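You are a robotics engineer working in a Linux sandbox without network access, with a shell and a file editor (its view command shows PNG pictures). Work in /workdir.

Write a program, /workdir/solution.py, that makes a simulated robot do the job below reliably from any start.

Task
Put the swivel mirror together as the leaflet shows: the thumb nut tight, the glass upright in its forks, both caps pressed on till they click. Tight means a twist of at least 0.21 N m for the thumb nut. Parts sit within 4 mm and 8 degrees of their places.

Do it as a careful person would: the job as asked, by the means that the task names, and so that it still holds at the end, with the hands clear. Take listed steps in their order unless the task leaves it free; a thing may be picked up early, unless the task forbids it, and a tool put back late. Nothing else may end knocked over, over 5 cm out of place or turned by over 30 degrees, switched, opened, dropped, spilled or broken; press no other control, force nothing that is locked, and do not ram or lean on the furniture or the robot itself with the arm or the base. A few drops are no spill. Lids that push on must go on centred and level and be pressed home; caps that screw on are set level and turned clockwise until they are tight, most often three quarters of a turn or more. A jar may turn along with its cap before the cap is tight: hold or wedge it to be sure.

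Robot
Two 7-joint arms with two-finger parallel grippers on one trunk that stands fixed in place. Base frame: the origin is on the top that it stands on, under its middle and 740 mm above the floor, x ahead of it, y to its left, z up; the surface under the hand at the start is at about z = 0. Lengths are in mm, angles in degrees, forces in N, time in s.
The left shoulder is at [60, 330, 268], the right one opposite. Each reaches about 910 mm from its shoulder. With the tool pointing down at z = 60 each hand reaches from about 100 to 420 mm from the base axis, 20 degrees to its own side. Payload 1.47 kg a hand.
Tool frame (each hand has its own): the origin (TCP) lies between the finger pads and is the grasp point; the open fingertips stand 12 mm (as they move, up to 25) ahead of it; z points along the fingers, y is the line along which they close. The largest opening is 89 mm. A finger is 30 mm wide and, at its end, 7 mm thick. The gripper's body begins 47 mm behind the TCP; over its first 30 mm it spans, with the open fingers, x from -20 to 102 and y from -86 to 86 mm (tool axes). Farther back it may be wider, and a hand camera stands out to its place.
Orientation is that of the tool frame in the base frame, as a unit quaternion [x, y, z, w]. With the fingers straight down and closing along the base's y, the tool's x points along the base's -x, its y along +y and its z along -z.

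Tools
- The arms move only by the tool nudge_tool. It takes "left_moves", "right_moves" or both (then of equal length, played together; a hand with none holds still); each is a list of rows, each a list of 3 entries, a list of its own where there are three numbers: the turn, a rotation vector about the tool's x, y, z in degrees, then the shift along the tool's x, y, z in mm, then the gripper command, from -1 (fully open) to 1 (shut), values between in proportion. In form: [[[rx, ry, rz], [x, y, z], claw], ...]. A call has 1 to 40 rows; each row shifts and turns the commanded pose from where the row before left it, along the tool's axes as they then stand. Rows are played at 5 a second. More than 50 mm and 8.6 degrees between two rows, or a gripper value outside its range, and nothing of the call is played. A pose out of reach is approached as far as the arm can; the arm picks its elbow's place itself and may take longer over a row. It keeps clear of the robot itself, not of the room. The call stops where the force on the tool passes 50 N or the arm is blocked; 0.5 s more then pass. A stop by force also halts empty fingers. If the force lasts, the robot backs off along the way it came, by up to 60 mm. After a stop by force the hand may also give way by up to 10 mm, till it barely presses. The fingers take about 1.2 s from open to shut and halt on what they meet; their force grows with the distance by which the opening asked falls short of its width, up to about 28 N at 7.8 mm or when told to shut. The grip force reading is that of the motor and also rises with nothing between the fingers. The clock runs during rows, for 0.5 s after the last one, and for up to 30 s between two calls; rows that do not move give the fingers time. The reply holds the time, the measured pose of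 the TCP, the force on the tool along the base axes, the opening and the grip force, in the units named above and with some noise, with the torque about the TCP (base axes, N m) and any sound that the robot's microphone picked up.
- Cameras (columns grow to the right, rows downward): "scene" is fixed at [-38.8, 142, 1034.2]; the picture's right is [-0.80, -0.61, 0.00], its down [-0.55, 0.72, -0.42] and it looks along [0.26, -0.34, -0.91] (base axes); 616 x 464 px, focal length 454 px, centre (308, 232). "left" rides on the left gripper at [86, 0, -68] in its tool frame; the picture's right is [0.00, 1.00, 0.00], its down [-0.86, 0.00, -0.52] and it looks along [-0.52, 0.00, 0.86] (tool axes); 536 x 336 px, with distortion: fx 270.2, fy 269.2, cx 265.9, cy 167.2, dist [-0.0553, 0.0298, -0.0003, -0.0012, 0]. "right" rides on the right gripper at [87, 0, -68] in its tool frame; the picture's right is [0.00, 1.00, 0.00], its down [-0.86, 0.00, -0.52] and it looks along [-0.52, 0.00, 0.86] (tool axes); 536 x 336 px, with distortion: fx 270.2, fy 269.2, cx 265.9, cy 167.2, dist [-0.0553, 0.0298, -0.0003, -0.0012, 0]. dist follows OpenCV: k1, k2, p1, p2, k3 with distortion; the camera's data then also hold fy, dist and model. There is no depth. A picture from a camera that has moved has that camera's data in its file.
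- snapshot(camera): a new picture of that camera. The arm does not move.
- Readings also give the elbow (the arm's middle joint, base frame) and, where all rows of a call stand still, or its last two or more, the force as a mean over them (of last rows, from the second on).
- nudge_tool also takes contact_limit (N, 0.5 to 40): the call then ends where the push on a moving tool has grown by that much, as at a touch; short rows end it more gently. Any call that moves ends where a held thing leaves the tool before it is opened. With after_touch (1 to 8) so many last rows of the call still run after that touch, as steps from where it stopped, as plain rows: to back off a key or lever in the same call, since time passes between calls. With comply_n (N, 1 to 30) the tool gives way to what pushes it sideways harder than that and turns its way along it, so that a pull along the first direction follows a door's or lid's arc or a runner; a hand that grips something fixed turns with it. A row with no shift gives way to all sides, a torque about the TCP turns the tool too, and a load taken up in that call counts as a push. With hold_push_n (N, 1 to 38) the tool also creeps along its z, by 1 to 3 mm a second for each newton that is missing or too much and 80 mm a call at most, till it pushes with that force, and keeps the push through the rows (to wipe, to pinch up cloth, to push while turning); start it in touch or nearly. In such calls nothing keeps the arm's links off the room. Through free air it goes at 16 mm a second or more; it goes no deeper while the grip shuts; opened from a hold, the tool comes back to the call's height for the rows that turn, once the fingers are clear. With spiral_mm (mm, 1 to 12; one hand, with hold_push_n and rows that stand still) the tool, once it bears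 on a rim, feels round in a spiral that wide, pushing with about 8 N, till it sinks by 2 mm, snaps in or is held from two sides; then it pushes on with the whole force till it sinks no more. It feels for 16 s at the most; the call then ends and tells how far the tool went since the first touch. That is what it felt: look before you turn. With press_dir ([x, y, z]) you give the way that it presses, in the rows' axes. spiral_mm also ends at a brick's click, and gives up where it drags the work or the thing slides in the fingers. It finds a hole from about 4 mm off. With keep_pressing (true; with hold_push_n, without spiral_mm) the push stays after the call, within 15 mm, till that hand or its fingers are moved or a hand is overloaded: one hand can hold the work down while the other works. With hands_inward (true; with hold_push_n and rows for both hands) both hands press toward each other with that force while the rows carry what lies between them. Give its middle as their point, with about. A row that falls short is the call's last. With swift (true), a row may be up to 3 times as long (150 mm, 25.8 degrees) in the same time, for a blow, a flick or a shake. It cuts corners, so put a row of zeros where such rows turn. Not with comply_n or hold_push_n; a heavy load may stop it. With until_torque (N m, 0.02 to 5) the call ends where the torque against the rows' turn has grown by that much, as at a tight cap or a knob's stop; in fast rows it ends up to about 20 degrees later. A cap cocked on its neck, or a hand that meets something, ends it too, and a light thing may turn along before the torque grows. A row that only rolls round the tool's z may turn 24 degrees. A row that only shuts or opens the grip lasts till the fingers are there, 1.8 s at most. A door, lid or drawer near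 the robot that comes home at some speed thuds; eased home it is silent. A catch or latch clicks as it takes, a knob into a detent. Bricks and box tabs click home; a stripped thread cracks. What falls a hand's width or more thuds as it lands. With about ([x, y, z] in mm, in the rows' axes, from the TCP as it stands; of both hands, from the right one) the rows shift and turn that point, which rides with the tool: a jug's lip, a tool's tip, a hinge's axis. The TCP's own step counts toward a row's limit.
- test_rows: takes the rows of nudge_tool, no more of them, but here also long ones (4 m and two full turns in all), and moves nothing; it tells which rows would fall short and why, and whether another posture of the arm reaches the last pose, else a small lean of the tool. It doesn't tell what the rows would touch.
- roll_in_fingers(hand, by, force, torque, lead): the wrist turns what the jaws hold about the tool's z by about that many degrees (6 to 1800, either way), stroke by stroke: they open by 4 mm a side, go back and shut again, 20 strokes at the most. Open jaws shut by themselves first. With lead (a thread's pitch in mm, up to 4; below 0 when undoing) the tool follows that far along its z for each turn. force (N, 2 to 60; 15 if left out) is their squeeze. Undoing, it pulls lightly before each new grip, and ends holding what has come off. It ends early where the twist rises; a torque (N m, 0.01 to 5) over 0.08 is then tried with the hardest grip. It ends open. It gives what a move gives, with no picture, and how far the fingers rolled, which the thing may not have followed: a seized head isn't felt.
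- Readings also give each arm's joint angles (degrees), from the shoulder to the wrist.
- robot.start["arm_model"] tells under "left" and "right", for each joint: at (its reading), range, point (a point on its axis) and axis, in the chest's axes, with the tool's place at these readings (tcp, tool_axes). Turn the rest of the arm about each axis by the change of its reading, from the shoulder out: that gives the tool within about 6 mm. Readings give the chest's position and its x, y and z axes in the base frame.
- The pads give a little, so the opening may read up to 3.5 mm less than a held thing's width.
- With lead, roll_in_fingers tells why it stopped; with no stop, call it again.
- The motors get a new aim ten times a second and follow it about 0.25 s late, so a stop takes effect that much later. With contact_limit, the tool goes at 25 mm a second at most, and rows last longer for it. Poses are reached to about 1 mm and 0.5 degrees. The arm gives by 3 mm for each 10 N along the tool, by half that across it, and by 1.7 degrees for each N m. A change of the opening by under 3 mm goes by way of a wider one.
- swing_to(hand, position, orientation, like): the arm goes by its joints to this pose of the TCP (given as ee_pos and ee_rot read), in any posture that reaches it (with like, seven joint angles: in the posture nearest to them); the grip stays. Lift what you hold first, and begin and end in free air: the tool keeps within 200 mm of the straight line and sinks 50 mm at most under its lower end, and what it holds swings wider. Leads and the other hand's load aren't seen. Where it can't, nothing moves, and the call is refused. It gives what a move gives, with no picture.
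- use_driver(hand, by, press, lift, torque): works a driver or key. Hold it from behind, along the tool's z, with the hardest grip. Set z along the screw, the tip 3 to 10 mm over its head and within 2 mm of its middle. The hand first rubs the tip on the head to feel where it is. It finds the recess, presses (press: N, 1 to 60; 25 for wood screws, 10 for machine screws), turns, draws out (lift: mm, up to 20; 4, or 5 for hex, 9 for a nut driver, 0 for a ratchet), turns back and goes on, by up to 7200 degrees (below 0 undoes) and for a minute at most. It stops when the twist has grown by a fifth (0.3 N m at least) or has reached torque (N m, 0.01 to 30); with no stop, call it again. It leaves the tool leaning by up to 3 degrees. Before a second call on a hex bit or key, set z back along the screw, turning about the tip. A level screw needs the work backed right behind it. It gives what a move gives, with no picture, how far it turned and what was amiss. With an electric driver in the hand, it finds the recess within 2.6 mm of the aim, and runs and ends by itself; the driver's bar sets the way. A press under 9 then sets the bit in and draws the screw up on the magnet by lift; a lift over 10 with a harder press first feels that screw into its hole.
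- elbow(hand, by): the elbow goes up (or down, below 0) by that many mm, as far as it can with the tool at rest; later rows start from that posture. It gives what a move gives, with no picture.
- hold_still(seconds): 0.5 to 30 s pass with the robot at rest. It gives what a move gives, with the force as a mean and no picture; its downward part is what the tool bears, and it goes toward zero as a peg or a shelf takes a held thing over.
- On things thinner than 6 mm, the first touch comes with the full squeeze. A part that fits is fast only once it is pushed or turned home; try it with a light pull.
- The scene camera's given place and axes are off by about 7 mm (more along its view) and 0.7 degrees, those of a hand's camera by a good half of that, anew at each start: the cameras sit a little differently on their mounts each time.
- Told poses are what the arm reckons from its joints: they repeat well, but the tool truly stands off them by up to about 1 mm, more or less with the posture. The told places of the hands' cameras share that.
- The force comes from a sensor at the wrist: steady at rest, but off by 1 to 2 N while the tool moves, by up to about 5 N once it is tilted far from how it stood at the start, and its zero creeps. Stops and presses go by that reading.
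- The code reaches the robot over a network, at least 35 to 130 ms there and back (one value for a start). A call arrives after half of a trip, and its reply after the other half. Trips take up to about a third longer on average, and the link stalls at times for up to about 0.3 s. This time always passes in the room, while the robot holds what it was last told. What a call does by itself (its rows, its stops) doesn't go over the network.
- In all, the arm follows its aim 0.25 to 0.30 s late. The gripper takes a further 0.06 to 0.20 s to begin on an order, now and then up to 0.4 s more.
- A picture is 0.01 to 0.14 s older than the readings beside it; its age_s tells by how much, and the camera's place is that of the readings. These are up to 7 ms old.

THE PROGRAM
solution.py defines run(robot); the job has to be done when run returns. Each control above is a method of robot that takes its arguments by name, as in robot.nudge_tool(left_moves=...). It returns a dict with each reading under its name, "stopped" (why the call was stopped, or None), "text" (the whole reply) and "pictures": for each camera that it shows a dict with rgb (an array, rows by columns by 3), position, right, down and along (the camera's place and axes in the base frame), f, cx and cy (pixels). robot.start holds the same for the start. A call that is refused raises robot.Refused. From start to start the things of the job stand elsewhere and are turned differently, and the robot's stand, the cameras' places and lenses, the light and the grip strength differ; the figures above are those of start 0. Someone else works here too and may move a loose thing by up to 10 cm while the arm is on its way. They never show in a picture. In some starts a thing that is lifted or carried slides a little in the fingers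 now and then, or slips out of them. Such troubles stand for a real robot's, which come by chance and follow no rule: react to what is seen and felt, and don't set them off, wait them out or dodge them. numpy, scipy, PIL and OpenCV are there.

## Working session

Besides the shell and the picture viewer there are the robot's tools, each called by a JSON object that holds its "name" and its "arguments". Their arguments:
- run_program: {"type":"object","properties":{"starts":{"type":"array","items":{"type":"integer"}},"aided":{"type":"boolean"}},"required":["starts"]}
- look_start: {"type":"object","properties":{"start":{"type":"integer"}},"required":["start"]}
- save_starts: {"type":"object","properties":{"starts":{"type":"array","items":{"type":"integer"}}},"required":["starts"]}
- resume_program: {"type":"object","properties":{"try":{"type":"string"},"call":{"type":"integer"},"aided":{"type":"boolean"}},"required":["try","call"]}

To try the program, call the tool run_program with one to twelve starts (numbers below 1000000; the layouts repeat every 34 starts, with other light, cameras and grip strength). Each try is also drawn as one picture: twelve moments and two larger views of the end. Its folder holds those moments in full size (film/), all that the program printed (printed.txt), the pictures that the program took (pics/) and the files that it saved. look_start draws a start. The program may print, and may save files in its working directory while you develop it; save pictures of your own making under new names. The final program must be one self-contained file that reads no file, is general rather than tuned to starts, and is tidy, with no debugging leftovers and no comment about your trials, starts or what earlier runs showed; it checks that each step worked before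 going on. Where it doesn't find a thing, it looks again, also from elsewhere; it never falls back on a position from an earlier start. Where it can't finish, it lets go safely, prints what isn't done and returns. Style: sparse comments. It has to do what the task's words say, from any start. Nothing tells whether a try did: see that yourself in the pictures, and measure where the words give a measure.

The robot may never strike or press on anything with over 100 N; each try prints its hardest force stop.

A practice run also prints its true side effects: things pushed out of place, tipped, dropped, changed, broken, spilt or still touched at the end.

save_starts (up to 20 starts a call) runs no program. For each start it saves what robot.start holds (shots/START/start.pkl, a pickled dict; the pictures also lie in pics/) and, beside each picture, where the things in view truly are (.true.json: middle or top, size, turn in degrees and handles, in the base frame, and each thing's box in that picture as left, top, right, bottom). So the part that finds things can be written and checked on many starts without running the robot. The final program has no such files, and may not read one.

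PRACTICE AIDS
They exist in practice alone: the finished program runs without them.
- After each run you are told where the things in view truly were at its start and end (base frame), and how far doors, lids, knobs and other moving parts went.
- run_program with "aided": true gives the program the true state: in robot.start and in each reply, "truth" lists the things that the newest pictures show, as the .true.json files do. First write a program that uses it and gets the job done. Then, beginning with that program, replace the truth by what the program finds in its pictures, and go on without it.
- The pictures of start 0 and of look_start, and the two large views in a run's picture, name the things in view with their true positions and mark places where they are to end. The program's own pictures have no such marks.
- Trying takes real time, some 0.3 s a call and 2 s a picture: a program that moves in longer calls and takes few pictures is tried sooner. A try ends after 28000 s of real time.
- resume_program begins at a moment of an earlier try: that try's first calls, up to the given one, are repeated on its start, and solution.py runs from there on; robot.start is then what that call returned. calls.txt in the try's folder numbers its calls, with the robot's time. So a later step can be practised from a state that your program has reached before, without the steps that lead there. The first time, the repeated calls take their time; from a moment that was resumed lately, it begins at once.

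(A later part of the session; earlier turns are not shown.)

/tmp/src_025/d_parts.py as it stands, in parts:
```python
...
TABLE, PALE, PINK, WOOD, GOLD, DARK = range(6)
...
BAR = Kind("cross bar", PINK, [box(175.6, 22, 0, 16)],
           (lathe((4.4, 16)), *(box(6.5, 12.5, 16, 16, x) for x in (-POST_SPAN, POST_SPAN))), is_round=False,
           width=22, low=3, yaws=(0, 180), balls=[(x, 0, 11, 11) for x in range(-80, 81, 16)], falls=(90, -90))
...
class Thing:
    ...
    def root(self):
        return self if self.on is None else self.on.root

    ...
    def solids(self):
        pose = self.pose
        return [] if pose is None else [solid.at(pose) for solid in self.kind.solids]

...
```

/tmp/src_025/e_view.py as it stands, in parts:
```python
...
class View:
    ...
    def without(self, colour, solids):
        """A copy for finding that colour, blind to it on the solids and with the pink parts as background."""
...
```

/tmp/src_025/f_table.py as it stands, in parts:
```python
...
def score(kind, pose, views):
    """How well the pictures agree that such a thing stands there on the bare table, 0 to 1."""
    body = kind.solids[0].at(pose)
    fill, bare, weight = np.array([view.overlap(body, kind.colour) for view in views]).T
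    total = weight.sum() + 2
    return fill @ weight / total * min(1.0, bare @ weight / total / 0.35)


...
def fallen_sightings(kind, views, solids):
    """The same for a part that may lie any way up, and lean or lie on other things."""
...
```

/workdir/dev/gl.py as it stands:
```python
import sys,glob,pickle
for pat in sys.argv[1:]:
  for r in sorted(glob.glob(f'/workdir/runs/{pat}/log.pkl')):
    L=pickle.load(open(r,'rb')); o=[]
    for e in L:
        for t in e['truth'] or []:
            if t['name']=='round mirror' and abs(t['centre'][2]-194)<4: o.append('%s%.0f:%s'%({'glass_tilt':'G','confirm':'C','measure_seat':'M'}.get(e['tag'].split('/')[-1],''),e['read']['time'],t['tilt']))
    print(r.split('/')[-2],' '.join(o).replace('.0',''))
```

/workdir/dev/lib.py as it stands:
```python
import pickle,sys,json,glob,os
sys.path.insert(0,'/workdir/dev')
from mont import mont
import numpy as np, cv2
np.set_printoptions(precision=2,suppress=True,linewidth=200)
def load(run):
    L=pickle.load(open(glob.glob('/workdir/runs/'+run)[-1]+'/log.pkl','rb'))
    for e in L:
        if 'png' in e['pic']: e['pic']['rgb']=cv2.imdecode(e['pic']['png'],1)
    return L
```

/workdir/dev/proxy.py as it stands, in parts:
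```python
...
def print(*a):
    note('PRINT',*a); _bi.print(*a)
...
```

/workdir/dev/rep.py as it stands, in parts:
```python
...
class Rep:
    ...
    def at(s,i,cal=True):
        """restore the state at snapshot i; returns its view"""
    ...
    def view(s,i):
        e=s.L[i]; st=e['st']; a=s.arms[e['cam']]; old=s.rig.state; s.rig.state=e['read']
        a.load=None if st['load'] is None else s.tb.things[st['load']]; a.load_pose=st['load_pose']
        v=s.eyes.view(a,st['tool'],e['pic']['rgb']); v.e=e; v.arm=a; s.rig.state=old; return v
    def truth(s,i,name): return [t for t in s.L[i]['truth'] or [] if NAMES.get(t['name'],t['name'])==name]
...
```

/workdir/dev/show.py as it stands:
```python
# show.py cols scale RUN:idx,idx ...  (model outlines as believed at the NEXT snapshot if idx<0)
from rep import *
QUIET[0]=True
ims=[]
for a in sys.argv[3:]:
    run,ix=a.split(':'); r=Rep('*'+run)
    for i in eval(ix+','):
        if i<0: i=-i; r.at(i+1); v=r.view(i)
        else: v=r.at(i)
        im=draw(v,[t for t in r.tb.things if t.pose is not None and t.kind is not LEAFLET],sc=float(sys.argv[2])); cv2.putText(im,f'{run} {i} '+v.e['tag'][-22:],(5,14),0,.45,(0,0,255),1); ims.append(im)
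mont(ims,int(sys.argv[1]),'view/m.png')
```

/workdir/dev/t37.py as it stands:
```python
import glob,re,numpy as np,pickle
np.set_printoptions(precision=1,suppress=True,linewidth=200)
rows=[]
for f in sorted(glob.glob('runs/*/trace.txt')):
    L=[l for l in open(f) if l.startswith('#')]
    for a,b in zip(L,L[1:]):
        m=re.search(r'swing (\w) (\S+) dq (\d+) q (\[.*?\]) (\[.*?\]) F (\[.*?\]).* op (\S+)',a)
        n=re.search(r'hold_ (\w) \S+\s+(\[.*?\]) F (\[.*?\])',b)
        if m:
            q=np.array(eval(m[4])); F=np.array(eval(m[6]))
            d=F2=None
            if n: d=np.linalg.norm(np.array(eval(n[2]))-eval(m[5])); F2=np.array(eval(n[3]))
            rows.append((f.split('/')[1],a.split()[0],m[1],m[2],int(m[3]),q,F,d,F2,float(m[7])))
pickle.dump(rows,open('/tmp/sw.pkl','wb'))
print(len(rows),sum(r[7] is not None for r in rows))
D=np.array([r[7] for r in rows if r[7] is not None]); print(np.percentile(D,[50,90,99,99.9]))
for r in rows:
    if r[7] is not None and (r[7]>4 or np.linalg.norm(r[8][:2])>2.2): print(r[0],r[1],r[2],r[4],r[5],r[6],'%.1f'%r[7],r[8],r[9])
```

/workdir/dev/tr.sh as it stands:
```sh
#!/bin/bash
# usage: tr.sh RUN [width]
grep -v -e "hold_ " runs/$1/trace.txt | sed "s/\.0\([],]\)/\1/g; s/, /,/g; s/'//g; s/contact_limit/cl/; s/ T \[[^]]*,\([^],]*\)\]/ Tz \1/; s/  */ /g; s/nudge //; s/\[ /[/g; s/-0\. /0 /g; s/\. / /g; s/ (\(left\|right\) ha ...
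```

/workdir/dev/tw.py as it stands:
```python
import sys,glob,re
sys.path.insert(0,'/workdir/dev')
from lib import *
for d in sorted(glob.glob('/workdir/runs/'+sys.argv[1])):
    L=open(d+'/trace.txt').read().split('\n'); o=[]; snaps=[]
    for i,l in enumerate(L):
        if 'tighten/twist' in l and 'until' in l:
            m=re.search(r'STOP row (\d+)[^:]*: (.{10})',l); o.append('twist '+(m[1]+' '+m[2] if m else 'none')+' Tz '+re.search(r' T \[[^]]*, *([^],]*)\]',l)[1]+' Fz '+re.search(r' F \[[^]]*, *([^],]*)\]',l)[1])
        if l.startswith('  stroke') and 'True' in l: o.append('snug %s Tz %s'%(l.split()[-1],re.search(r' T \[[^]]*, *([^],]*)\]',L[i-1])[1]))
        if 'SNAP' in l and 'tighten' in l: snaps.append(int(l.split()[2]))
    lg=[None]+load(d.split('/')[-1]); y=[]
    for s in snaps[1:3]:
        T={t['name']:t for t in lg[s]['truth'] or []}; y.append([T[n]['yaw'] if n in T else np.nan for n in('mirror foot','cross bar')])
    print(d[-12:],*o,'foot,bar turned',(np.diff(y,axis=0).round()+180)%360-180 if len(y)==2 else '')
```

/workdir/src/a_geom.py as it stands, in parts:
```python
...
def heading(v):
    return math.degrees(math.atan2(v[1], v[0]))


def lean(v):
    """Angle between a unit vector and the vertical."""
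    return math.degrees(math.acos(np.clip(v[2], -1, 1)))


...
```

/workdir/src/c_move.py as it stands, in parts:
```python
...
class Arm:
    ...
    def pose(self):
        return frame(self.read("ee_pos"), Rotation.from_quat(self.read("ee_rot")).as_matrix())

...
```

{"name": "run_program", "arguments": {"starts": [221,222,224,225,226,227,228,229,230,231,232,257], "aided": true}}

```text
start 221: the program ran to its end; ended at 744 s after 438 calls; force stops 0; side effects: none; picture: runs/031_start221/film.png
truly, at the start (base frame, mm): mirror foot middle [222.0, -231.0, 62.0], turned 162.0 degrees; trinket dish middle [536.0, 50.0, 9.0], turned -146.0 degrees; stem sleeve middle [421.0, -97.0, 30.0], turned -1.0 degrees; cross bar middle [297.0, 190.0, 8.0], turned -115.0 degrees; fork post middle [384.0, -224.0, 61.0], turned -76.0 degrees; fork post middle [399.0, -286.0, 61.0], turned -76.0 degrees; round mirror middle [377.0, -448.0, 64.0], turned -83.0 degrees; thumb nut middle [430.0, 219.0, 8.0], turned 36.0 degrees; post cap middle [198.0, -525.0, 11.0], turned -56.0 degrees; post cap middle [457.0, -436.0, 11.0], turned -1.0 degrees; mirror holder middle [377.0, -449.0, 15.0], turned -83.0 degrees; post holder middle [391.0, -255.0, 9.0], turned -76.0 degrees; leaflet middle [603.0, -282.0, 133.0], turned -90.0 degrees
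truly, at the end (base frame, mm): mirror foot middle [218.0, -232.0, 62.0], turned 154.0 degrees; trinket dish middle [217.0, -232.0, 27.0], turned 150.0 degrees; stem sleeve middle [218.0, -231.0, 66.0], turned 127.0 degrees; cross bar middle [218.0, -232.0, 104.0], turned -48.0 degrees; fork post middle [168.0, -177.0, 154.0], turned -47.0 degrees; fork post middle [269.0, -287.0, 154.0], turned -48.0 degrees; round mirror middle [219.0, -232.0, 194.0], turned -47.0 degrees; thumb nut middle [218.0, -232.0, 119.0], turned 138.0 degrees; post cap middle [269.0, -287.0, 214.0], turned -51.0 degrees; post cap middle [168.0, -177.0, 214.0], turned 153.0 degrees; post holder middle [391.0, -254.0, 9.0], turned -76.0 degrees; mirror holder middle [377.0, -449.0, 15.0], turned -83.0 degrees
the cap is not where it was
The mirror is put together.

start 222: the program ran to its end; ended at 667 s after 397 calls; force stops 0; side effects: none; picture: runs/031_start222/film.png
truly, at the start (base frame, mm): mirror foot middle [414.0, -185.0, 62.0], turned -34.0 degrees; trinket dish middle [201.0, -167.0, 9.0], turned -63.0 degrees; stem sleeve middle [167.0, 35.0, 30.0], turned -14.0 degrees; cross bar middle [450.0, 99.0, 8.0], turned 60.0 degrees; fork post middle [234.0, -424.0, 61.0], turned -119.0 degrees; fork post middle [203.0, -480.0, 61.0], turned -119.0 degrees; round mirror middle [354.0, -457.0, 64.0], turned -115.0 degrees; thumb nut middle [263.0, 81.0, 8.0], turned 153.0 degrees; post cap middle [436.0, -514.0, 11.0], turned 146.0 degrees; post cap middle [411.0, -644.0, 11.0], turned 95.0 degrees; leaflet middle [631.0, -291.0, 133.0], turned -91.0 degrees; post holder middle [218.0, -452.0, 9.0], turned -119.0 degrees
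truly, at the end (base frame, mm): mirror foot middle [413.0, -186.0, 62.0], turned -35.0 degrees; trinket dish middle [413.0, -186.0, 27.0], turned -38.0 degrees; cross bar middle [413.0, -186.0, 104.0], turned 19.0 degrees; fork post middle [483.0, -162.0, 154.0], turned -161.0 degrees; round mirror middle [413.0, -186.0, 194.0], turned -161.0 degrees; thumb nut middle [413.0, -186.0, 119.0], turned -101.0 degrees; post cap middle [484.0, -162.0, 214.0], turned -170.0 degrees; post cap middle [343.0, -210.0, 214.0], turned -18.0 degrees; leaflet middle [631.0, -291.0, 133.0], turned -91.0 degrees; mirror holder middle [353.0, -457.0, 15.0], turned -115.0 degrees
The mirror is put together.

start 224: the program ran to its end; ended at 707 s after 396 calls; force stops 0; side effects: none; picture: runs/031_start224/film.png
truly, at the start (base frame, mm): mirror foot middle [353.0, 184.0, 62.0], turned 105.0 degrees; trinket dish middle [249.0, 480.0, 9.0], turned 77.0 degrees; stem sleeve middle [507.0, 216.0, 30.0], turned -86.0 degrees; cross bar middle [424.0, 550.0, 8.0], turned 49.0 degrees; fork post middle [139.0, 125.0, 61.0], turned -60.0 degrees; fork post middle [171.0, 70.0, 61.0], turned -60.0 degrees; round mirror middle [453.0, -33.0, 64.0], turned -87.0 degrees; post cap middle [465.0, 136.0, 11.0], turned -160.0 degrees; post cap middle [253.0, -39.0, 11.0], turned -5.0 degrees; mirror holder middle [453.0, -34.0, 15.0], turned -87.0 degrees; leaflet middle [652.0, 231.0, 133.0], turned -92.0 degrees; post holder middle [155.0, 97.0, 9.0], turned -60.0 degrees
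truly, at the end (base frame, mm): mirror foot middle [351.0, 184.0, 62.0], turned 99.0 degrees; trinket dish middle [352.0, 184.0, 27.0], turned 37.0 degrees; stem sleeve middle [352.0, 184.0, 66.0], turned -64.0 degrees; cross bar middle [352.0, 184.0, 104.0], turned 34.0 degrees; fork post middle [291.0, 142.0, 154.0], turned -146.0 degrees; fork post middle [413.0, 226.0, 154.0], turned 34.0 degrees; round mirror middle [351.0, 183.0, 194.0], turned 35.0 degrees; thumb nut middle [351.0, 184.0, 119.0], turned -44.0 degrees; post cap middle [414.0, 227.0, 214.0], turned -176.0 degrees; post cap middle [290.0, 142.0, 214.0], turned 149.0 degrees; leaflet middle [652.0, 231.0, 133.0], turned -92.0 degrees; post holder middle [155.0, 97.0, 9.0], turned -59.0 degrees; mirror holder middle [453.0, -33.0, 15.0], turned -87.0 degrees
The mirror is put together.

start 225: the program ran to its end; ended at 783 s after 439 calls; force stops 0; side effects: none; picture: runs/031_start225/film.png
truly, at the start (base frame, mm): mirror foot middle [216.0, 188.0, 62.0], turned 34.0 degrees; trinket dish middle [321.0, 351.0, 9.0], turned -92.0 degrees; stem sleeve middle [227.0, 380.0, 30.0], turned 6.0 degrees; cross bar middle [402.0, 592.0, 8.0], turned -76.0 degrees; fork post middle [264.0, 56.0, 61.0], turned -94.0 degrees; fork post middle [259.0, -8.0, 61.0], turned -94.0 degrees; round mirror middle [388.0, 77.0, 64.0], turned -106.0 degrees; thumb nut middle [480.0, 491.0, 8.0], turned 178.0 degrees; post cap middle [427.0, -71.0, 11.0], turned -95.0 degrees; post cap middle [335.0, -261.0, 11.0], turned -150.0 degrees; mirror holder middle [388.0, 76.0, 15.0], turned -106.0 degrees; leaflet middle [646.0, 148.0, 133.0], turned -70.0 degrees; post holder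 middle [262.0, 24.0, 9.0], turned -94.0 degrees
truly, at the end (base frame, mm): mirror foot middle [215.0, 187.0, 62.0], turned 30.0 degrees; trinket dish middle [216.0, 186.0, 27.0], turned -169.0 degrees; stem sleeve middle [216.0, 187.0, 66.0], turned -63.0 degrees; cross bar middle [215.0, 186.0, 104.0], turned 76.0 degrees; fork post middle [234.0, 258.0, 154.0], turned -104.0 degrees; fork post middle [197.0, 115.0, 154.0], turned -104.0 degrees; round mirror middle [216.0, 187.0, 194.0], turned -104.0 degrees; thumb nut middle [215.0, 187.0, 119.0], turned -103.0 degrees; post cap middle [234.0, 258.0, 214.0], turned 34.0 degrees; post cap middle [197.0, 115.0, 214.0], turned -84.0 degrees; post holder middle [262.0, 24.0, 9.0], turned -94.0 degrees; leaflet middle [646.0, 148.0, 133.0], turned -70.0 degrees; mirror holder middle [388.0, 77.0, 15.0], turned -106.0 degrees
the cross bar slipped out of the left hand
the cross bar is not where it was
the cross bar is not where it was
The mirror is put together.

start 226: the program ran to its end; ended at 678 s after 399 calls; force stops 0; side effects: none; picture: runs/031_start226/film.png
truly, at the start (base frame, mm): mirror foot middle [177.0, -183.0, 62.0], turned -155.0 degrees; trinket dish middle [288.0, 137.0, 9.0], turned -5.0 degrees; stem sleeve middle [321.0, 262.0, 30.0], turned 21.0 degrees; cross bar middle [329.0, 16.0, 8.0], turned -11.0 degrees; fork post middle [326.0, -276.0, 61.0], turned -53.0 degrees; fork post middle [364.0, -328.0, 61.0], turned -53.0 degrees; round mirror middle [336.0, -474.0, 64.0], turned -89.0 degrees; thumb nut middle [354.0, -188.0, 8.0], turned 168.0 degrees; post cap middle [189.0, -551.0, 11.0], turned -62.0 degrees; post cap middle [509.0, -416.0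, 11.0], turned 67.0 degrees; leaflet middle [616.0, -94.0, 133.0], turned -75.0 degrees; mirror holder middle [336.0, -475.0, 15.0], turned -89.0 degrees; post holder middle [345.0, -302.0, 9.0], turned -53.0 degrees
truly, at the end (base frame, mm): mirror foot middle [174.0, -182.0, 62.0], turned -161.0 degrees; trinket dish middle [175.0, -181.0, 27.0], turned -120.0 degrees; stem sleeve middle [175.0, -181.0, 66.0], turned 130.0 degrees; cross bar middle [175.0, -181.0, 104.0], turned -26.0 degrees; fork post middle [108.0, -149.0, 154.0], turned -27.0 degrees; fork post middle [241.0, -214.0, 154.0], turned -26.0 degrees; round mirror middle [175.0, -181.0, 194.0], turned -26.0 degrees; thumb nut middle [174.0, -182.0, 119.0], turned -158.0 degrees; post cap middle [108.0, -149.0, 214.0], turned 140.0 degrees; post cap middle [241.0, -214.0, 214.0], turned 47.0 degrees; post holder middle [345.0, -302.0, 9.0], turned -53.0 degrees
The mirror is put together.

start 227: the program ran to its end; ended at 695 s after 394 calls; force stops 0; side effects: none; picture: runs/031_start227/film.png
truly, at the start (base frame, mm): mirror foot middle [407.0, -80.0, 62.0], turned -173.0 degrees; trinket dish middle [181.0, 16.0, 9.0], turned -86.0 degrees; stem sleeve middle [153.0, -81.0, 30.0], turned 98.0 degrees; cross bar middle [386.0, -234.0, 8.0], turned -176.0 degrees; fork post middle [216.0, -214.0, 61.0], turned -119.0 degrees; fork post middle [185.0, -270.0, 61.0], turned -119.0 degrees; round mirror middle [399.0, -389.0, 64.0], turned -95.0 degrees; thumb nut middle [400.0, 196.0, 8.0], turned 155.0 degrees; post cap middle [505.0, -311.0, 11.0], turned 129.0 degrees; post cap middle [341.0, -600.0, 11.0], turned -24.0 degrees; mirror holder middle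 [399.0, -389.0, 15.0], turned -95.0 degrees; leaflet middle [669.0, -29.0, 133.0], turned -85.0 degrees; post holder middle [200.0, -242.0, 9.0], turned -119.0 degrees; clipboard middle [630.0, -630.0, 9.0], turned -96.0 degrees
truly, at the end (base frame, mm): mirror foot middle [405.0, -85.0, 62.0], turned -172.0 degrees; trinket dish middle [406.0, -85.0, 27.0], turned 145.0 degrees; stem sleeve middle [405.0, -85.0, 66.0], turned 54.0 degrees; cross bar middle [406.0, -85.0, 104.0], turned -139.0 degrees; fork post middle [350.0, -133.0, 154.0], turned 41.0 degrees; fork post middle [462.0, -37.0, 154.0], turned -138.0 degrees; round mirror middle [405.0, -85.0, 194.0], turned 41.0 degrees; thumb nut middle [405.0, -85.0, 119.0], turned -81.0 degrees; post cap middle [462.0, -37.0, 214.0], turned 170.0 degrees; post cap middle [350.0, -133.0, 214.0], turned -115.0 degrees; leaflet middle [669.0, -29.0, 133.0], turned -85.0 degrees; post holder middle [200.0, -242.0, 9.0], turned -120.0 degrees
The mirror is put together.

start 228: the program ran to its end; ended at 634 s after 358 calls; force stops 0; side effects: none; picture: runs/031_start228/film.png
truly, at the start (base frame, mm): mirror foot middle [394.0, -233.0, 62.0], turned 103.0 degrees; trinket dish middle [181.0, -261.0, 9.0], turned 79.0 degrees; stem sleeve middle [270.0, 166.0, 30.0], turned -82.0 degrees; cross bar middle [440.0, 98.0, 8.0], turned -73.0 degrees; fork post middle [274.0, -377.0, 61.0], turned -79.0 degrees; fork post middle [285.0, -440.0, 61.0], turned -79.0 degrees; round mirror middle [379.0, -442.0, 64.0], turned -104.0 degrees; thumb nut middle [207.0, -106.0, 8.0], turned -17.0 degrees; post cap middle [328.0, -569.0, 11.0], turned -81.0 degrees; post cap middle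 [278.0, -286.0, 11.0], turned 66.0 degrees; leaflet middle [637.0, -172.0, 133.0], turned -89.0 degrees
truly, at the end (base frame, mm): mirror foot middle [395.0, -233.0, 62.0], turned 101.0 degrees; trinket dish middle [395.0, -232.0, 27.0], turned 71.0 degrees; stem sleeve middle [395.0, -233.0, 66.0], turned -120.0 degrees; cross bar middle [396.0, -233.0, 104.0], turned -42.0 degrees; fork post middle [341.0, -183.0, 154.0], turned -42.0 degrees; fork post middle [451.0, -283.0, 154.0], turned -41.0 degrees; round mirror middle [395.0, -232.0, 194.0], turned -42.0 degrees; thumb nut middle [395.0, -233.0, 119.0], turned 146.0 degrees; post cap middle [451.0, -283.0, 214.0], turned -87.0 degrees; post cap middle [341.0, -183.0, 214.0], turned -83.0 degrees; mirror holder middle [378.0, -443.0, 15.0], turned -104.0 degrees; post holder middle [279.0, -409.0, 9.0], turned -80.0 degrees; leaflet middle [637.0, -172.0, 133.0], turned -89.0 degrees
The mirror is put together.

start 229: the program ran to its end; ended at 727 s after 435 calls; force stops 0; side effects: none; picture: runs/031_start229/film.png
truly, at the start (base frame, mm): mirror foot middle [576.0, -27.0, 62.0], turned 145.0 degrees; trinket dish middle [353.0, -204.0, 9.0], turned -81.0 degrees; stem sleeve middle [421.0, -52.0, 30.0], turned -140.0 degrees; cross bar middle [291.0, 67.0, 8.0], turned -157.0 degrees; fork post middle [622.0, -168.0, 61.0], turned -16.0 degrees; fork post middle [683.0, -185.0, 61.0], turned -16.0 degrees; round mirror middle [772.0, 55.0, 64.0], turned -24.0 degrees; thumb nut middle [138.0, -7.0, 8.0], turned -32.0 degrees; post cap middle [653.0, 105.0, 11.0], turned 135.0 degrees; post cap middle [884.0, -51.0, 11.0], turned -77.0 degrees; leaflet middle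 [487.0, 305.0, 133.0], turned -3.0 degrees; post holder middle [653.0, -177.0, 9.0], turned -16.0 degrees; mirror holder middle [773.0, 55.0, 15.0], turned -24.0 degrees
truly, at the end (base frame, mm): mirror foot middle [576.0, -26.0, 62.0], turned 145.0 degrees; trinket dish middle [576.0, -27.0, 27.0], turned -56.0 degrees; stem sleeve middle [575.0, -26.0, 66.0], turned -125.0 degrees; cross bar middle [576.0, -26.0, 104.0], turned 159.0 degrees; fork post middle [507.0, 0.0, 154.0], turned -21.0 degrees; fork post middle [645.0, -53.0, 154.0], turned -21.0 degrees; round mirror middle [576.0, -26.0, 194.0], turned -21.0 degrees; thumb nut middle [576.0, -26.0, 119.0], turned -151.0 degrees; post cap middle [507.0, 0.0, 214.0], turned -41.0 degrees; post cap middle [645.0, -53.0, 214.0], turned -138.0 degrees; post holder middle [653.0, -177.0, 9.0], turned -16.0 degrees; mirror holder middle [772.0, 55.0, 15.0], turned -24.0 degrees; leaflet middle [487.0, 305.0, 133.0], turned -3.0 degrees
the cap is not where it was
The mirror is put together.

start 230: the program ran to its end; ended at 681 s after 380 calls; force stops 0; side effects: none; picture: runs/031_start230/film.png
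truly, at the start (base frame, mm): mirror foot middle [242.0, -211.0, 62.0], turned 25.0 degrees; trinket dish middle [285.0, -27.0, 9.0], turned -60.0 degrees; stem sleeve middle [420.0, -167.0, 30.0], turned -135.0 degrees; fork post middle [241.0, -348.0, 61.0], turned -77.0 degrees; fork post middle [256.0, -410.0, 61.0], turned -77.0 degrees; round mirror middle [394.0, -379.0, 64.0], turned -106.0 degrees; thumb nut middle [376.0, 130.0, 8.0], turned 92.0 degrees; post cap middle [346.0, -564.0, 11.0], turned 63.0 degrees; post cap middle [192.0, -513.0, 11.0], turned -6.0 degrees; leaflet middle [622.0, -120.0, 133.0], turned -79.0 degrees; mirror holder middle [393.0, -379.0, 15.0], turned -106.0 degrees; post holder middle [249.0, -379.0, 9.0], turned -77.0 degrees
truly, at the end (base frame, mm): mirror foot middle [234.0, -211.0, 62.0], turned 20.0 degrees; trinket dish middle [234.0, -211.0, 27.0], turned -49.0 degrees; stem sleeve middle [234.0, -211.0, 66.0], turned -147.0 degrees; cross bar middle [234.0, -211.0, 104.0], turned -45.0 degrees; fork post middle [181.0, -159.0, 154.0], turned 135.0 degrees; fork post middle [286.0, -263.0, 154.0], turned 135.0 degrees; round mirror middle [234.0, -211.0, 194.0], turned 135.0 degrees; thumb nut middle [234.0, -211.0, 119.0], turned -179.0 degrees; post cap middle [286.0, -263.0, 214.0], turned 60.0 degrees; post cap middle [181.0, -159.0, 214.0], turned -57.0 degrees; post holder middle [248.0, -379.0, 9.0], turned -77.0 degrees; mirror holder middle [393.0, -379.0, 15.0], turned -106.0 degrees
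The mirror is put together.

start 231: the program ran to its end; ended at 654 s after 381 calls; force stops 0; side effects: none; picture: runs/031_start231/film.png
truly, at the start (base frame, mm): mirror foot middle [322.0, 89.0, 62.0], turned 32.0 degrees; trinket dish middle [813.0, -20.0, 9.0], turned -5.0 degrees; stem sleeve middle [500.0, 60.0, 30.0], turned -142.0 degrees; cross bar middle [580.0, 126.0, 8.0], turned 4.0 degrees; fork post middle [171.0, 65.0, 61.0], turned -141.0 degrees; fork post middle [121.0, 25.0, 61.0], turned -141.0 degrees; round mirror middle [118.0, -84.0, 64.0], turned 168.0 degrees; thumb nut middle [706.0, 13.0, 8.0], turned -117.0 degrees; post cap middle [94.0, 152.0, 11.0], turned 76.0 degrees; post cap middle [312.0, -110.0, 11.0], turned -44.0 degrees; leaflet middle [414.0, -342.0, 133.0], turned 179.0 degrees; post holder middle [146.0, 45.0, 9.0], turned -141.0 degrees; mirror holder middle [117.0, -84.0, 15.0], turned 168.0 degrees
truly, at the end (base frame, mm): mirror foot middle [322.0, 90.0, 62.0], turned 31.0 degrees; trinket dish middle [322.0, 90.0, 27.0], turned 14.0 degrees; stem sleeve middle [323.0, 90.0, 66.0], turned -152.0 degrees; cross bar middle [323.0, 90.0, 104.0], turned -41.0 degrees; fork post middle [378.0, 41.0, 154.0], turned -41.0 degrees; fork post middle [267.0, 139.0, 154.0], turned 138.0 degrees; round mirror middle [323.0, 89.0, 194.0], turned 139.0 degrees; thumb nut middle [322.0, 90.0, 119.0], turned 12.0 degrees; post cap middle [267.0, 139.0, 214.0], turned 107.0 degrees; post cap middle [378.0, 41.0, 214.0], turned -20.0 degrees; post holder middle [145.0, 45.0, 9.0], turned -141.0 degrees; leaflet middle [414.0, -342.0, 133.0], turned 179.0 degrees; mirror holder middle [117.0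, -84.0, 15.0], turned 168.0 degrees
the right arm has no clear way
The mirror is put together.

start 232: the program ran to its end; ended at 634 s after 384 calls; force stops 0; side effects: none; picture: runs/031_start232/film.png
truly, at the start (base frame, mm): mirror foot middle [406.0, -195.0, 62.0], turned -33.0 degrees; trinket dish middle [200.0, -368.0, 9.0], turned -171.0 degrees; cross bar middle [332.0, -26.0, 8.0], turned 138.0 degrees; fork post middle [311.0, -447.0, 61.0], turned -83.0 degrees; fork post middle [318.0, -510.0, 61.0], turned -83.0 degrees; round mirror middle [418.0, -386.0, 64.0], turned -98.0 degrees; thumb nut middle [472.0, 186.0, 8.0], turned -131.0 degrees; post cap middle [147.0, -489.0, 11.0], turned -90.0 degrees; post cap middle [165.0, -593.0, 11.0], turned -147.0 degrees; leaflet middle [683.0, -242.0, 133.0], turned -81.0 degrees
truly, at the end (base frame, mm): mirror foot middle [406.0, -196.0, 62.0], turned -35.0 degrees; trinket dish middle [406.0, -197.0, 27.0], turned -105.0 degrees; stem sleeve middle [406.0, -196.0, 66.0], turned 37.0 degrees; cross bar middle [406.0, -197.0, 104.0], turned -162.0 degrees; fork post middle [477.0, -174.0, 154.0], turned 18.0 degrees; fork post middle [336.0, -219.0, 154.0], turned 18.0 degrees; round mirror middle [407.0, -197.0, 194.0], turned 18.0 degrees; thumb nut middle [406.0, -196.0, 119.0], turned -152.0 degrees; post cap middle [477.0, -174.0, 214.0], turned 134.0 degrees; post cap middle [336.0, -219.0, 214.0], turned 117.0 degrees; leaflet middle [683.0, -242.0, 133.0], turned -81.0 degrees; mirror holder middle [418.0, -387.0, 15.0], turned -98.0 degrees
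The mirror is put together.

start 257: the program ran to its end; ended at 912 s after 461 calls; force stops 0; side effects: none; picture: runs/031_start257/film.png
truly, at the start (base frame, mm): mirror foot middle [281.0, 170.0, 62.0], turned 155.0 degrees; trinket dish middle [382.0, 422.0, 9.0], turned 159.0 degrees; stem sleeve middle [273.0, 416.0, 30.0], turned -167.0 degrees; cross bar middle [223.0, 574.0, 8.0], turned -142.0 degrees; fork post middle [222.0, 32.0, 61.0], turned -92.0 degrees; fork post middle [219.0, -32.0, 61.0], turned -92.0 degrees; round mirror middle [531.0, -26.0, 64.0], turned -63.0 degrees; thumb nut middle [146.0, 264.0, 8.0], turned 60.0 degrees; post cap middle [350.0, 11.0, 11.0], turned 140.0 degrees; post cap middle [417.0, -29.0, 11.0], turned -25.0 degrees; mirror holder middle [531.0, -27.0, 15.0], turned -63.0 degrees; post holder middle [220.0, 0.0, 9.0], turned -92.0 degrees; leaflet middle [609.0, 315.0, 133.0], turned -82.0 degrees; clipboard middle [630.0, -280.0, 9.0], turned -96.0 degrees
truly, at the end (base frame, mm): mirror foot middle [280.0, 170.0, 62.0], turned 155.0 degrees; trinket dish middle [280.0, 171.0, 27.0], turned 111.0 degrees; stem sleeve middle [280.0, 170.0, 66.0], turned 147.0 degrees; cross bar middle [281.0, 170.0, 104.0], turned 100.0 degrees; fork post middle [268.0, 243.0, 154.0], turned -81.0 degrees; fork post middle [293.0, 97.0, 154.0], turned -80.0 degrees; round mirror middle [281.0, 171.0, 194.0], turned -80.0 degrees; thumb nut middle [280.0, 170.0, 119.0], turned 143.0 degrees; post cap middle [268.0, 243.0, 214.0], turned -177.0 degrees; post cap middle [293.0, 97.0, 214.0], turned -60.0 degrees; post holder middle [220.0, 0.0, 9.0], turned -92.0 degrees; leaflet middle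 [609.0, 315.0, 133.0], turned -82.0 degrees
the fingers didn't get round the thumb nut
the right arm fell short
the right arm fell short
the right arm fell short
The mirror is put together.
```

```bash
cd /workdir; grep OFFAIM runs/031_*/trace.txt | cut -c1-150; OMP_NUM_THREADS=1 python3 dev/gl.py "031_*" | cut -c1-160; OMP_NUM_THREADS=1 python3 dev/tw.py "031_*" | cut -c1-200; python3 dev/t37.py | grep 031_; grep -h -o "heard:.*" runs/0{29,31}_*/trace.txt | sed 's/[0-9.]\+/N/g' | sort | uniq -c
```

```text
runs/031_start225/trace.txt:  OFFAIM [ 11.84 243.37 -22.93] [-1.63 -1.32 95.28]
runs/031_start257/trace.txt:  OFFAIM [ -0.71   0.77 -32.43] [ 0.01 -0.   -0.03]
runs/031_start257/trace.txt:  OFFAIM [ 3.1  12.19 -2.59] [-11.8    5.08  13.25]
runs/031_start257/trace.txt:  OFFAIM [-1.89  3.56 -0.22] [-0.    1.59 -4.63]
runs/031_start257/trace.txt:  OFFAIM [ -8.12   5.39 -12.43] [-0.42  1.99  1.45]
031_start221 C563:0 G576:0 588:0 592:0 600:0 611:0 627:0 631:0 636:0 M644:0 647:0 C662:9 670:9 674:9 679:9 M685:9 689:9 C705:9 G715:9 G742:0
031_start222 C508:9 G516:9 G542:0 550:0 554:0 558:0 M566:0 570:0 C585:10 593:10 597:10 601:10 M610:10 613:10 C626:9 G638:9 G664:1
031_start224 C589:1 G610:1 624:1 627:1 632:1 M638:1 C649:1 656:1 660:1 664:1 M673:1 676:1 C692:1 G704:1
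031_start225 C634:2 G654:2 662:2 665:2 670:2 M676:2 681:2 C695:4 706:4 710:4 715:4 M721:4 725:4 C740:9 G755:9 G781:0
031_start226 C531:3 G545:3 553:3 556:3 561:3 M572:3 575:3 C589:7 597:7 601:7 606:7 M611:7 615:7 C641:9 G650:9 G676:0
031_start227 C539:0 G547:0 554:0 557:0 562:0 M568:0 572:0 C586:4 593:4 596:4 601:4 M610:4 613:4 C628:9 G639:9 G666:6 G693:0
031_start228 C495:1 G517:1 530:1 533:1 538:1 M549:1 552:1 C567:1 582:1 585:1 590:1 M599:1 603:1 C618:2 G632:2
031_start229 C488:3 G504:3 530:3 534:3 538:3 M549:3 564:3 567:3 573:3 580:3 591:3 606:3 609:3 613:3 M619:3 623:3 C639:6 648:6 652:6 656:6 M665:6 670:6 C687:9 G6
031_start230 C565:2 G577:2 588:2 592:2 597:2 M603:2 607:2 C621:2 628:2 631:2 636:2 M648:2 651:2 C666:5 G678:5
031_start231 C508:1 G523:1 537:1 541:1 545:1 M552:1 555:1 C577:2 583:2 586:2 591:2 M597:2 602:2 C616:6 G626:6 G652:1
031_start232 C499:2 G508:2 516:2 521:2 525:2 M534:2 537:2 C551:3 562:3 566:3 570:3 M578:3 582:3 C596:9 G605:9 G632:1
031_start257 C768:0 G783:0 794:0 798:0 802:0 M807:0 811:0 C826:9 836:9 840:9 845:9 M854:9 859:9 C874:9 G884:9 G910:2
031_start221 snug 112.09 Tz 0.03 twist 3 the torque Tz 0.06 Fz 0.6 foot,bar turned [[-5. -5.]]
031_start222 snug 112.32 Tz -0.07 twist 24 the torque Tz -0.07 Fz -0.1 foot,bar turned [[ 0. -1.]]
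031_start224 snug 112.29 Tz -0.13 twist 9 the torque Tz -0.11 Fz -0.5 foot,bar turned [[-5. -5.]]
031_start225 snug 112.15 Tz -0.12 twist 11 the torque Tz -0.03 Fz 1.2 foot,bar turned [[-3. -3.]]
031_start226 snug 111.65 Tz -0.16 twist 7 the torque Tz -0.05 Fz 0.8 foot,bar turned [[0. 0.]]
031_start227 snug 112.25 Tz -0.11 twist 9 the torque Tz -0.11 Fz 0.5 foot,bar turned [[0. 0.]]
031_start228 snug 112.29 Tz -0.1 twist 9 the torque Tz -0.19 Fz 0.9 foot,bar turned [[-2. -2.]]
031_start229 snug 112.31 Tz 0.06 twist 3 the torque Tz -0.2 Fz 0.0 foot,bar turned [[ 0. -1.]]
031_start230 snug 112.33 Tz 0.02 twist 14 the torque Tz -0.11 Fz 0.4 foot,bar turned [[-2. -2.]]
031_start231 snug 112.31 Tz -0.09 twist 24 the torque Tz -0.04 Fz 2.0 foot,bar turned [[-1. -1.]]
031_start232 snug 111.84 Tz -0.09 twist 25 the torque Tz -0.01 Fz 0.6 foot,bar turned [[0. 0.]]
031_start257 snug 112.31 Tz -0.13 twist 11 the torque Tz -0.1 Fz 1.6 foot,bar turned [[0. 0.]]
031_start232 #30 r 1 [ -22  -36  -42  172    6   68 -138] [-0.9  3.   0.8] 0.1 [-0.6  2.9  0.8] 44.0
031_start232 #43 r 1 [ -33   15   42  114   16   89 -144] [-0.5  2.9  0.2] 0.8 [-0.4  2.7  0.6] 22.9
031_start232 #46 r 2 [  -8   32    9   82   16  104 -151] [-0.2  2.9  0.3] 0.3 [-0.5  3.1  0.6] 22.9
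     48 heard: snap
      1 heard: thud
```

```bash
cd /workdir && dev/tr.sh 031_start225 170 > /tmp/t.txt; n=$(grep -n "slipped" /tmp/t.txt | head -1 | cut -d: -f1); sed -n "$((n-4)),$((n+75))p" /tmp/t.txt | grep -v "ease/line\|swing"; dev/tr.sh 031_start231 170 > /tmp/t.txt; n=$(grep -n "no clear way" /tmp/t.txt | head -1 | cut -d: -f1); sed -n "$((n-8)),$((n+8))p" /tmp/t.txt
```

```text
#116 SNAP 22 left take/pick/note_grip/look
#117 228/478 l back_out/rise/line [401.9,590.8,86.7] F [0.2,-0.4,-0.8] Tz -0.01 op 22.10 
PRINT the cross bar slipped out of the left hand
#120 232/485 l back_out/open_to/stay [390.2,347.2,209.4] F [-0.1,-0.4,-0.4] Tz 0 op 22.10 
 OFFAIM [11.84 243.37 -22.93] [-1.63 -1.32 95.28]
#121 233/486 l back_out/rise/line [390.4,347.2,210.3] F [0,-0.4,-0.4] Tz 0 op 22.10 
#124 SNAP 23 left locate/seek/peer/look
found again cross bar [410.43 549.79 11.15] 0.91/90 0.91/90 0.87/90 0.86/90 0.75/0 0.75/0
#127 SNAP 24 left seek/inspect/peer/look
found again cross bar [410.58 549.26 11.7 ] 0.87/90 0.87/90 0.82/90 0.82/90 0.80/11 0.74/13
#130 SNAP 25 left seek/inspect/peer/look
found again cross bar [410.68 549.43 11.87] 0.83/90 0.82/90 0.82/90 0.82/90 0.80/0 0.80/0
PLAN cross bar left 9.40 tilt -15.00 seat [297.71 575.89 22.99] lean 90.00 144.00
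#131 254/523 l reach_for/open_to/stay [344.1,666.9,262.3] F [-0.2,-0.7,-1.2] Tz 0.03 op 36.00 
#134 SNAP 26 left take/pick/reach_for/look
 track cross bar 0.52 0.06 0.52 at [416.73 549.52 12 ] 90.79 moved [-1.95 -0.03 0.13] 0.00 bare 0.00
PRINT the cross bar is not where it was
#137 SNAP 27 left locate/seek/peer/look
found again cross bar [410.88 548.57 11.22] 0.76/90 0.76/94 0.75/90 0.74/90 0.73/0 0.73/0
#140 SNAP 28 left seek/inspect/peer/look
found again cross bar [410.94 548.16 11.54] 0.88/90 0.88/90 0.84/90 0.83/90 0.78/0 0.77/0
#143 SNAP 29 left seek/inspect/peer/look
found again cross bar [410.8 548.1 10.67] 0.85/90 0.85/90 0.85/8 0.84/90 0.84/90 0.84/9
PLAN cross bar left 9.40 tilt -15.00 seat [302.29 584.11 10.05] lean 90.00 36.00
#144 278/564 l reach_for/open_to/stay [344.3,665.2,262] F [-0.1,-1,-1.1] Tz 0.02 op 36.00 
#147 SNAP 30 left take/pick/reach_for/look
 track cross bar 0.50 0.02 0.53 at [405.72 558.22 10.64] 90.83 moved [2.92 10.23 -0.02] 0.00 bare 0.00
PRINT the cross bar is not where it was
#150 SNAP 31 left locate/seek/peer/look
found again cross bar [411.04 548.28 11.26] 0.81/90 0.79/90 0.78/90 0.77/94 0.75/90 0.73/0
#153 SNAP 32 left seek/inspect/peer/look
found again cross bar [410.98 547.99 11.55] 0.88/90 0.87/90 0.84/90 0.84/90 0.79/0 0.78/0
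#156 SNAP 33 left seek/inspect/peer/look
found again cross bar [411.74 549.28 7.36] 0.93/2 0.85/90 0.84/90 0.84/90 0.83/90 0.83/9
bar yaws [27.49 27.3 27.79 27.31 27.19 28.76 33.16 42.52 31.43]
PLAN cross bar left 7.33 tilt 14.83 seat [216.04 187.85 95.67] lean 2.24 0.00
#157 330/666 l reach_for/open_to/stay [344.2,665.2,262.2] F [-0.2,-0.7,-1.3] Tz 0.03 op 41.90 
#160 SNAP 34 left take/pick/reach_for/look
 track cross bar 1.00 1.00 1.00 at [411.89 549.65 -0.67] 90.82 moved [-0.16 0.34 -0.05] -0.41 bare 0.00
#161 338/677 l pick/reach_for/line {cl: 5} [410.8,550.2,54.2] F [-0.2,-0.7,-1.2] Tz 0.02 op 41.90 
#163 SNAP 35 left take/pick/reach_for/look
 track cross bar 1.00 1.00 1.00 at [412.06 549.58 -0.57] 90.83 moved [0.18 -0.07 0.11] 0.01 bare 0.00
#164 341/681 l pick/reach_for/line {cl: 5} [410.7,550.3,29] F [-0.1,-0.4,-1.3] Tz 0.01 op 41.90 
#165 342/683 l grip/open_to/stay [410.5,550.4,29.1] F [0,-0.6,-1.3] Tz 0.01 op 22.40 
#167 SNAP 36 left take/pick/note_grip/look
#168 346/691 l back_out/rise/line [410.4,549.9,89.9] F [0.2,-0.8,-2] Tz -0.02 op 22.40 
#172 SNAP 37 left fit/deliver/measure_seat/look
 slide cross bar q 0.89 0.89 [0.02 0 0 ] -0.00
 seat seen 0.22
 track foot 0.94 0.93 0.94 at [216.08 187.78 -0.06] 0.00 moved [0.04 -0.07 0.27] -0.00 bare 0.00
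 goal [216.08 187.78 95.94]
#177 362/730 l lower/rise/line {cl: 4.0} [216.1,186.4,141.3] F [0,-0.4,0.8] Tz 0.01 op 22.40 STOP row 20: touch
 lowered [0.21 -0.5 15.65]
#178 368/742 l slide_in/push/stay {hold_push_n: 4,press_dir: ..,spiral_mm: 2.5} [215.2,187,125.4] F [0.4,-0.5,1] Tz 0 op 22.40 STOP row 3: it sank and bears again,or is h
 seated [-0.81 0.15 -0.25]
#179 370/745 l back_out/open_to/stay [215.2,187,125.3] F [0,-0.5,0.6] Tz 0 op 33.60 
#180 372/746 l back_out/rise/line [215.1,186.7,184] F [-0.2,-0.2,0.3] Tz -0.01 op 33.60 
#182 SNAP 38 left fit/deliver/confirm/look
 track foot 0.96 0.96 0.96 at [215.84 187.89 -0.48] -0.25 moved [-0.23 0.11 -0.42] -0.25 bare 0.00
 fit cross bar q 0.99 at [215.78 187.85 95.02] 79.75 moved [-0.07 -0.04 -0.5 ] [-0.37 0.1 -0.01]
 track dish 1.00 1.00 1.00 at [813.15 -20.47 -0.11] 116.46 moved [1.37 0.1 -0.11] 0.00 bare 0.00
#32 58/86 r pick/reach_for/line {cl: 5} [808.7,-22.9,59.1] F [0,-1.1,-1.5] Tz 0.1 op 44.10 
#34 SNAP 10 right take/pick/reach_for/look
 track dish 1.00 1.00 1.00 at [813.15 -20.46 -0.25] 116.46 moved [-0.01 0.01 -0.14] -0.00 bare 0.00
#35 61/91 r pick/reach_for/line {cl: 5} [808.9,-22.8,33.4] F [0,-1.1,-1.5] Tz 0.11 op 44.10 
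#36 63/93 r grip/open_to/stay [808.9,-22.9,33.6] F [0,-1.3,-1.2] Tz 0.1 op 23.10 
#38 SNAP 11 right take/pick/note_grip/look
#39 66/100 r back_out/rise/line [809,-22.3,94.5] F [-0.1,-1.2,-2] Tz 0.11 op 23.10 
PRINT the right arm has no clear way
 make way left 44 [-15 -34 0 106 0 107 -0.] 158.23 True 214.43
#40 73/114 swing l make_way/follow/swing dq 1 q [-14,-34,0,106,0,107,0] [311.1,397.5,470.3] F [0.5,0.2,0.1] Tz -0.01 op 88.90 
#41 74/116 swing r travel/follow/swing dq 0 q [19,44,5,68,1,26,-6] [808.7,-22.2,253.7] F [0.1,-1.2,-2] Tz 0.12 op 23.10 
#42 76/119 swing r swing/swing/swing dq 2 q [55,38,-20,88,16,19,-12] [647.9,140.8,197.9] F [-0.7,-0.6,-1.8] Tz 0.02 op 23.10 
#43 78/121 swing r swing/swing/swing dq 0 q [94,32,-46,107,34,12,-20] [507.2,188.1,208.7] F [-0.3,-0.8,-1.9] Tz 0.06 op 23.10 
#44 80/124 swing r follow/swing/swing dq 1 q [169,19,-97,146,67,-3,-35] [317.7,84.6,187.6] F [-0.1,-0.8,-2.2] Tz 0.06 op 23.10 
#46 SNAP 12 right fit/deliver/measure_seat/look
 slide dish q 1.07 1.07 [0.03 0 0 ] 0.00
```

```bash
cd /workdir && for s in 221 229; do grep -B7 -A2 "tighten/twist {" runs/031_start$s/trace.txt | cut -c1-230; done; cat > dev/t43.py <<'E'
from rep import *
import rep
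r=Rep(sys.argv[1]); ids=eval(sys.argv[2]); r.at(ids[-1]); views=[r.view(i) for i in ids]; tb=r.tb; thing=tb.bar; thing.lost=True
known=[o for o in tb.things if not o.root.lost]
alike=[s for o in known if o.kind.colour==thing.kind.colour or o is tb.leaflet for s in o.solids]
vs=[v.without(PINK,alike+tb.wall+tb.robot_body) for v in views]; solids=[s for o in known for s in o.solids]+tb.robot_body
for v,p in fallen_sightings(BAR,vs,solids): print('%.2f'%v,'score %.2f'%score(BAR,p,vs),BAR.solids[0].at(p).pose[:3,3],'%.0f'%lean(p[:3,2]),'%.1f'%heading(p[:3,0]))
print(r.truth(ids[-1],'cross bar'))
E
OMP_NUM_THREADS=1 python3 dev/t43.py 031_start225 "[23,24,25]"; OMP_NUM_THREADS=1 python3 dev/show.py 2 1.3 031_start225:24,25,26,34
```

```text
#242 419/887 nudge r persist/tighten/stroke {'until_torque': 0.12, 'comply_n': 1.5} [217.7, -232.2, 140.0] F [0.1, -1.0, 0.5] T [0.09, -0.08, 0.03] op 28.40 27.50 STOP row 5 (right hand): the torque grew by the amount asked
  stroke 56.36 True 112.09
#243 421/889 nudge r tighten/open_to/stay  [217.6, -232.2, 140.0] F [-0.4, -0.7, -0.1] T [0.1, -0.05, -0.01] op 41.60 0.00 
#244 422/890 nudge r persist/tighten/wind_back  [217.7, -232.3, 139.9] F [-0.5, -0.4, -0.3] T [0.07, -0.08, -0.02] op 41.60 0.00 
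#245 423/892 nudge r persist/tighten/line  [218.0, -232.2, 139.9] F [-0.3, -0.6, -0.1] T [0.1, -0.04, -0.02] op 41.60 0.10 
#246 424/895 nudge r grip/open_to/stay  [218.2, -232.1, 139.8] F [1.6, -0.1, -0.1] T [0.13, -0.18, 0.04] op 28.40 27.80 
#247 426/900 nudge r twist/push/stay {'hold_push_n': 8, 'press_dir': '..'} [218.2, -232.0, 139.8] F [0.2, -3.4, 6.6] T [-0.02, -0.04, 0.09] op 28.40 27.60 
#248 427/903 nudge r persist/tighten/twist {'hold_push_n': 8, 'until_torque': 0.24000000000000002} [218.2, -232.1, 139.8] F [-0.3, -0.4, 0.6] T [0.06, -0.13, 0.06] op 28.40 28.30 STOP row 3 (right hand): the torque grew by the amo
  nut ends at 112.09
#249 428/905 nudge r back_out/open_to/stay  [218.2, -232.1, 139.7] F [-0.1, -0.3, -0.1] T [0.06, 0.0, -0.02] op 41.60 0.00 
#202 344/708 nudge r persist/tighten/stroke {'until_torque': 0.12, 'comply_n': 1.5} [576.0, -27.3, 139.7] F [0.6, -0.3, 0.1] T [-0.03, 0.02, 0.06] op 27.90 27.70 STOP row 14 (right hand): the torque grew by the amount asked
  stroke 188.88 True 112.31
#203 345/709 nudge r tighten/open_to/stay  [575.8, -27.0, 139.7] F [-0.1, 0.0, 0.0] T [-0.02, -0.01, 0.0] op 41.20 0.10 
#204 346/710 nudge r persist/tighten/wind_back  [575.5, -26.4, 139.5] F [0.1, 0.3, 0.0] T [-0.06, 0.02, 0.0] op 41.20 0.10 
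#205 347/711 nudge r persist/tighten/line  [575.7, -26.7, 140.3] F [-0.2, 0.0, 0.0] T [-0.01, -0.02, 0.0] op 41.20 0.00 
#206 348/713 nudge r grip/open_to/stay  [575.8, -26.7, 140.4] F [-0.3, 0.3, 0.2] T [-0.04, -0.02, 0.05] op 27.90 27.80 
#207 350/718 nudge r twist/push/stay {'hold_push_n': 8, 'press_dir': '..'} [575.8, -26.7, 140.4] F [-4.3, -2.4, 8.4] T [-0.17, 0.13, 0.05] op 27.90 28.00 
#208 351/721 nudge r persist/tighten/twist {'hold_push_n': 8, 'until_torque': 0.3} [575.8, -26.7, 140.4] F [0.0, 0.4, 0.0] T [0.03, -0.03, -0.2] op 27.90 27.90 STOP row 3 (right hand): the torque grew by the amount asked
  nut ends at 112.31
#209 352/723 nudge r back_out/open_to/stay  [575.8, -26.7, 140.3] F [-0.1, -0.1, 0.0] T [0.0, -0.01, 0.0] op 41.20 0.00 
0.80 score 0.93 [411.45 549.5    7.79] 0 90.8
0.79 score 0.88 [410.23 549.79  10.32] 13 90.8
0.82 score 0.80 [410.61 549.4   11.54] 90 90.9
0.67 score 0.83 [411.47 549.66  14.62] 84 90.8
0.83 score 0.79 [410.68 549.43  11.87] 90 90.8
0.70 score 0.82 [411.45 549.52  14.54] 96 90.9
0.80 score 0.93 [411.45 549.5    7.83] 0 90.8
0.64 score 0.86 [410.67 549.58  12.56] 13 90.2
0.82 score 0.79 [410.65 549.36  11.66] 90 90.9
0.67 score 0.83 [411.46 549.63  14.6 ] 84 90.8
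0.82 score 0.79 [410.68 549.35  11.81] 90 90.8
0.70 score 0.82 [411.45 549.53  14.55] 96 90.8
[{'name': 'cross bar', 'centre': [412.0, 550.0, 8.0], 'size': [176.0, 22.0, 16.0], 'yaw': -89.0, 'tilt': 0, 'foot_top_z': [0.0, 16.0]}]
```

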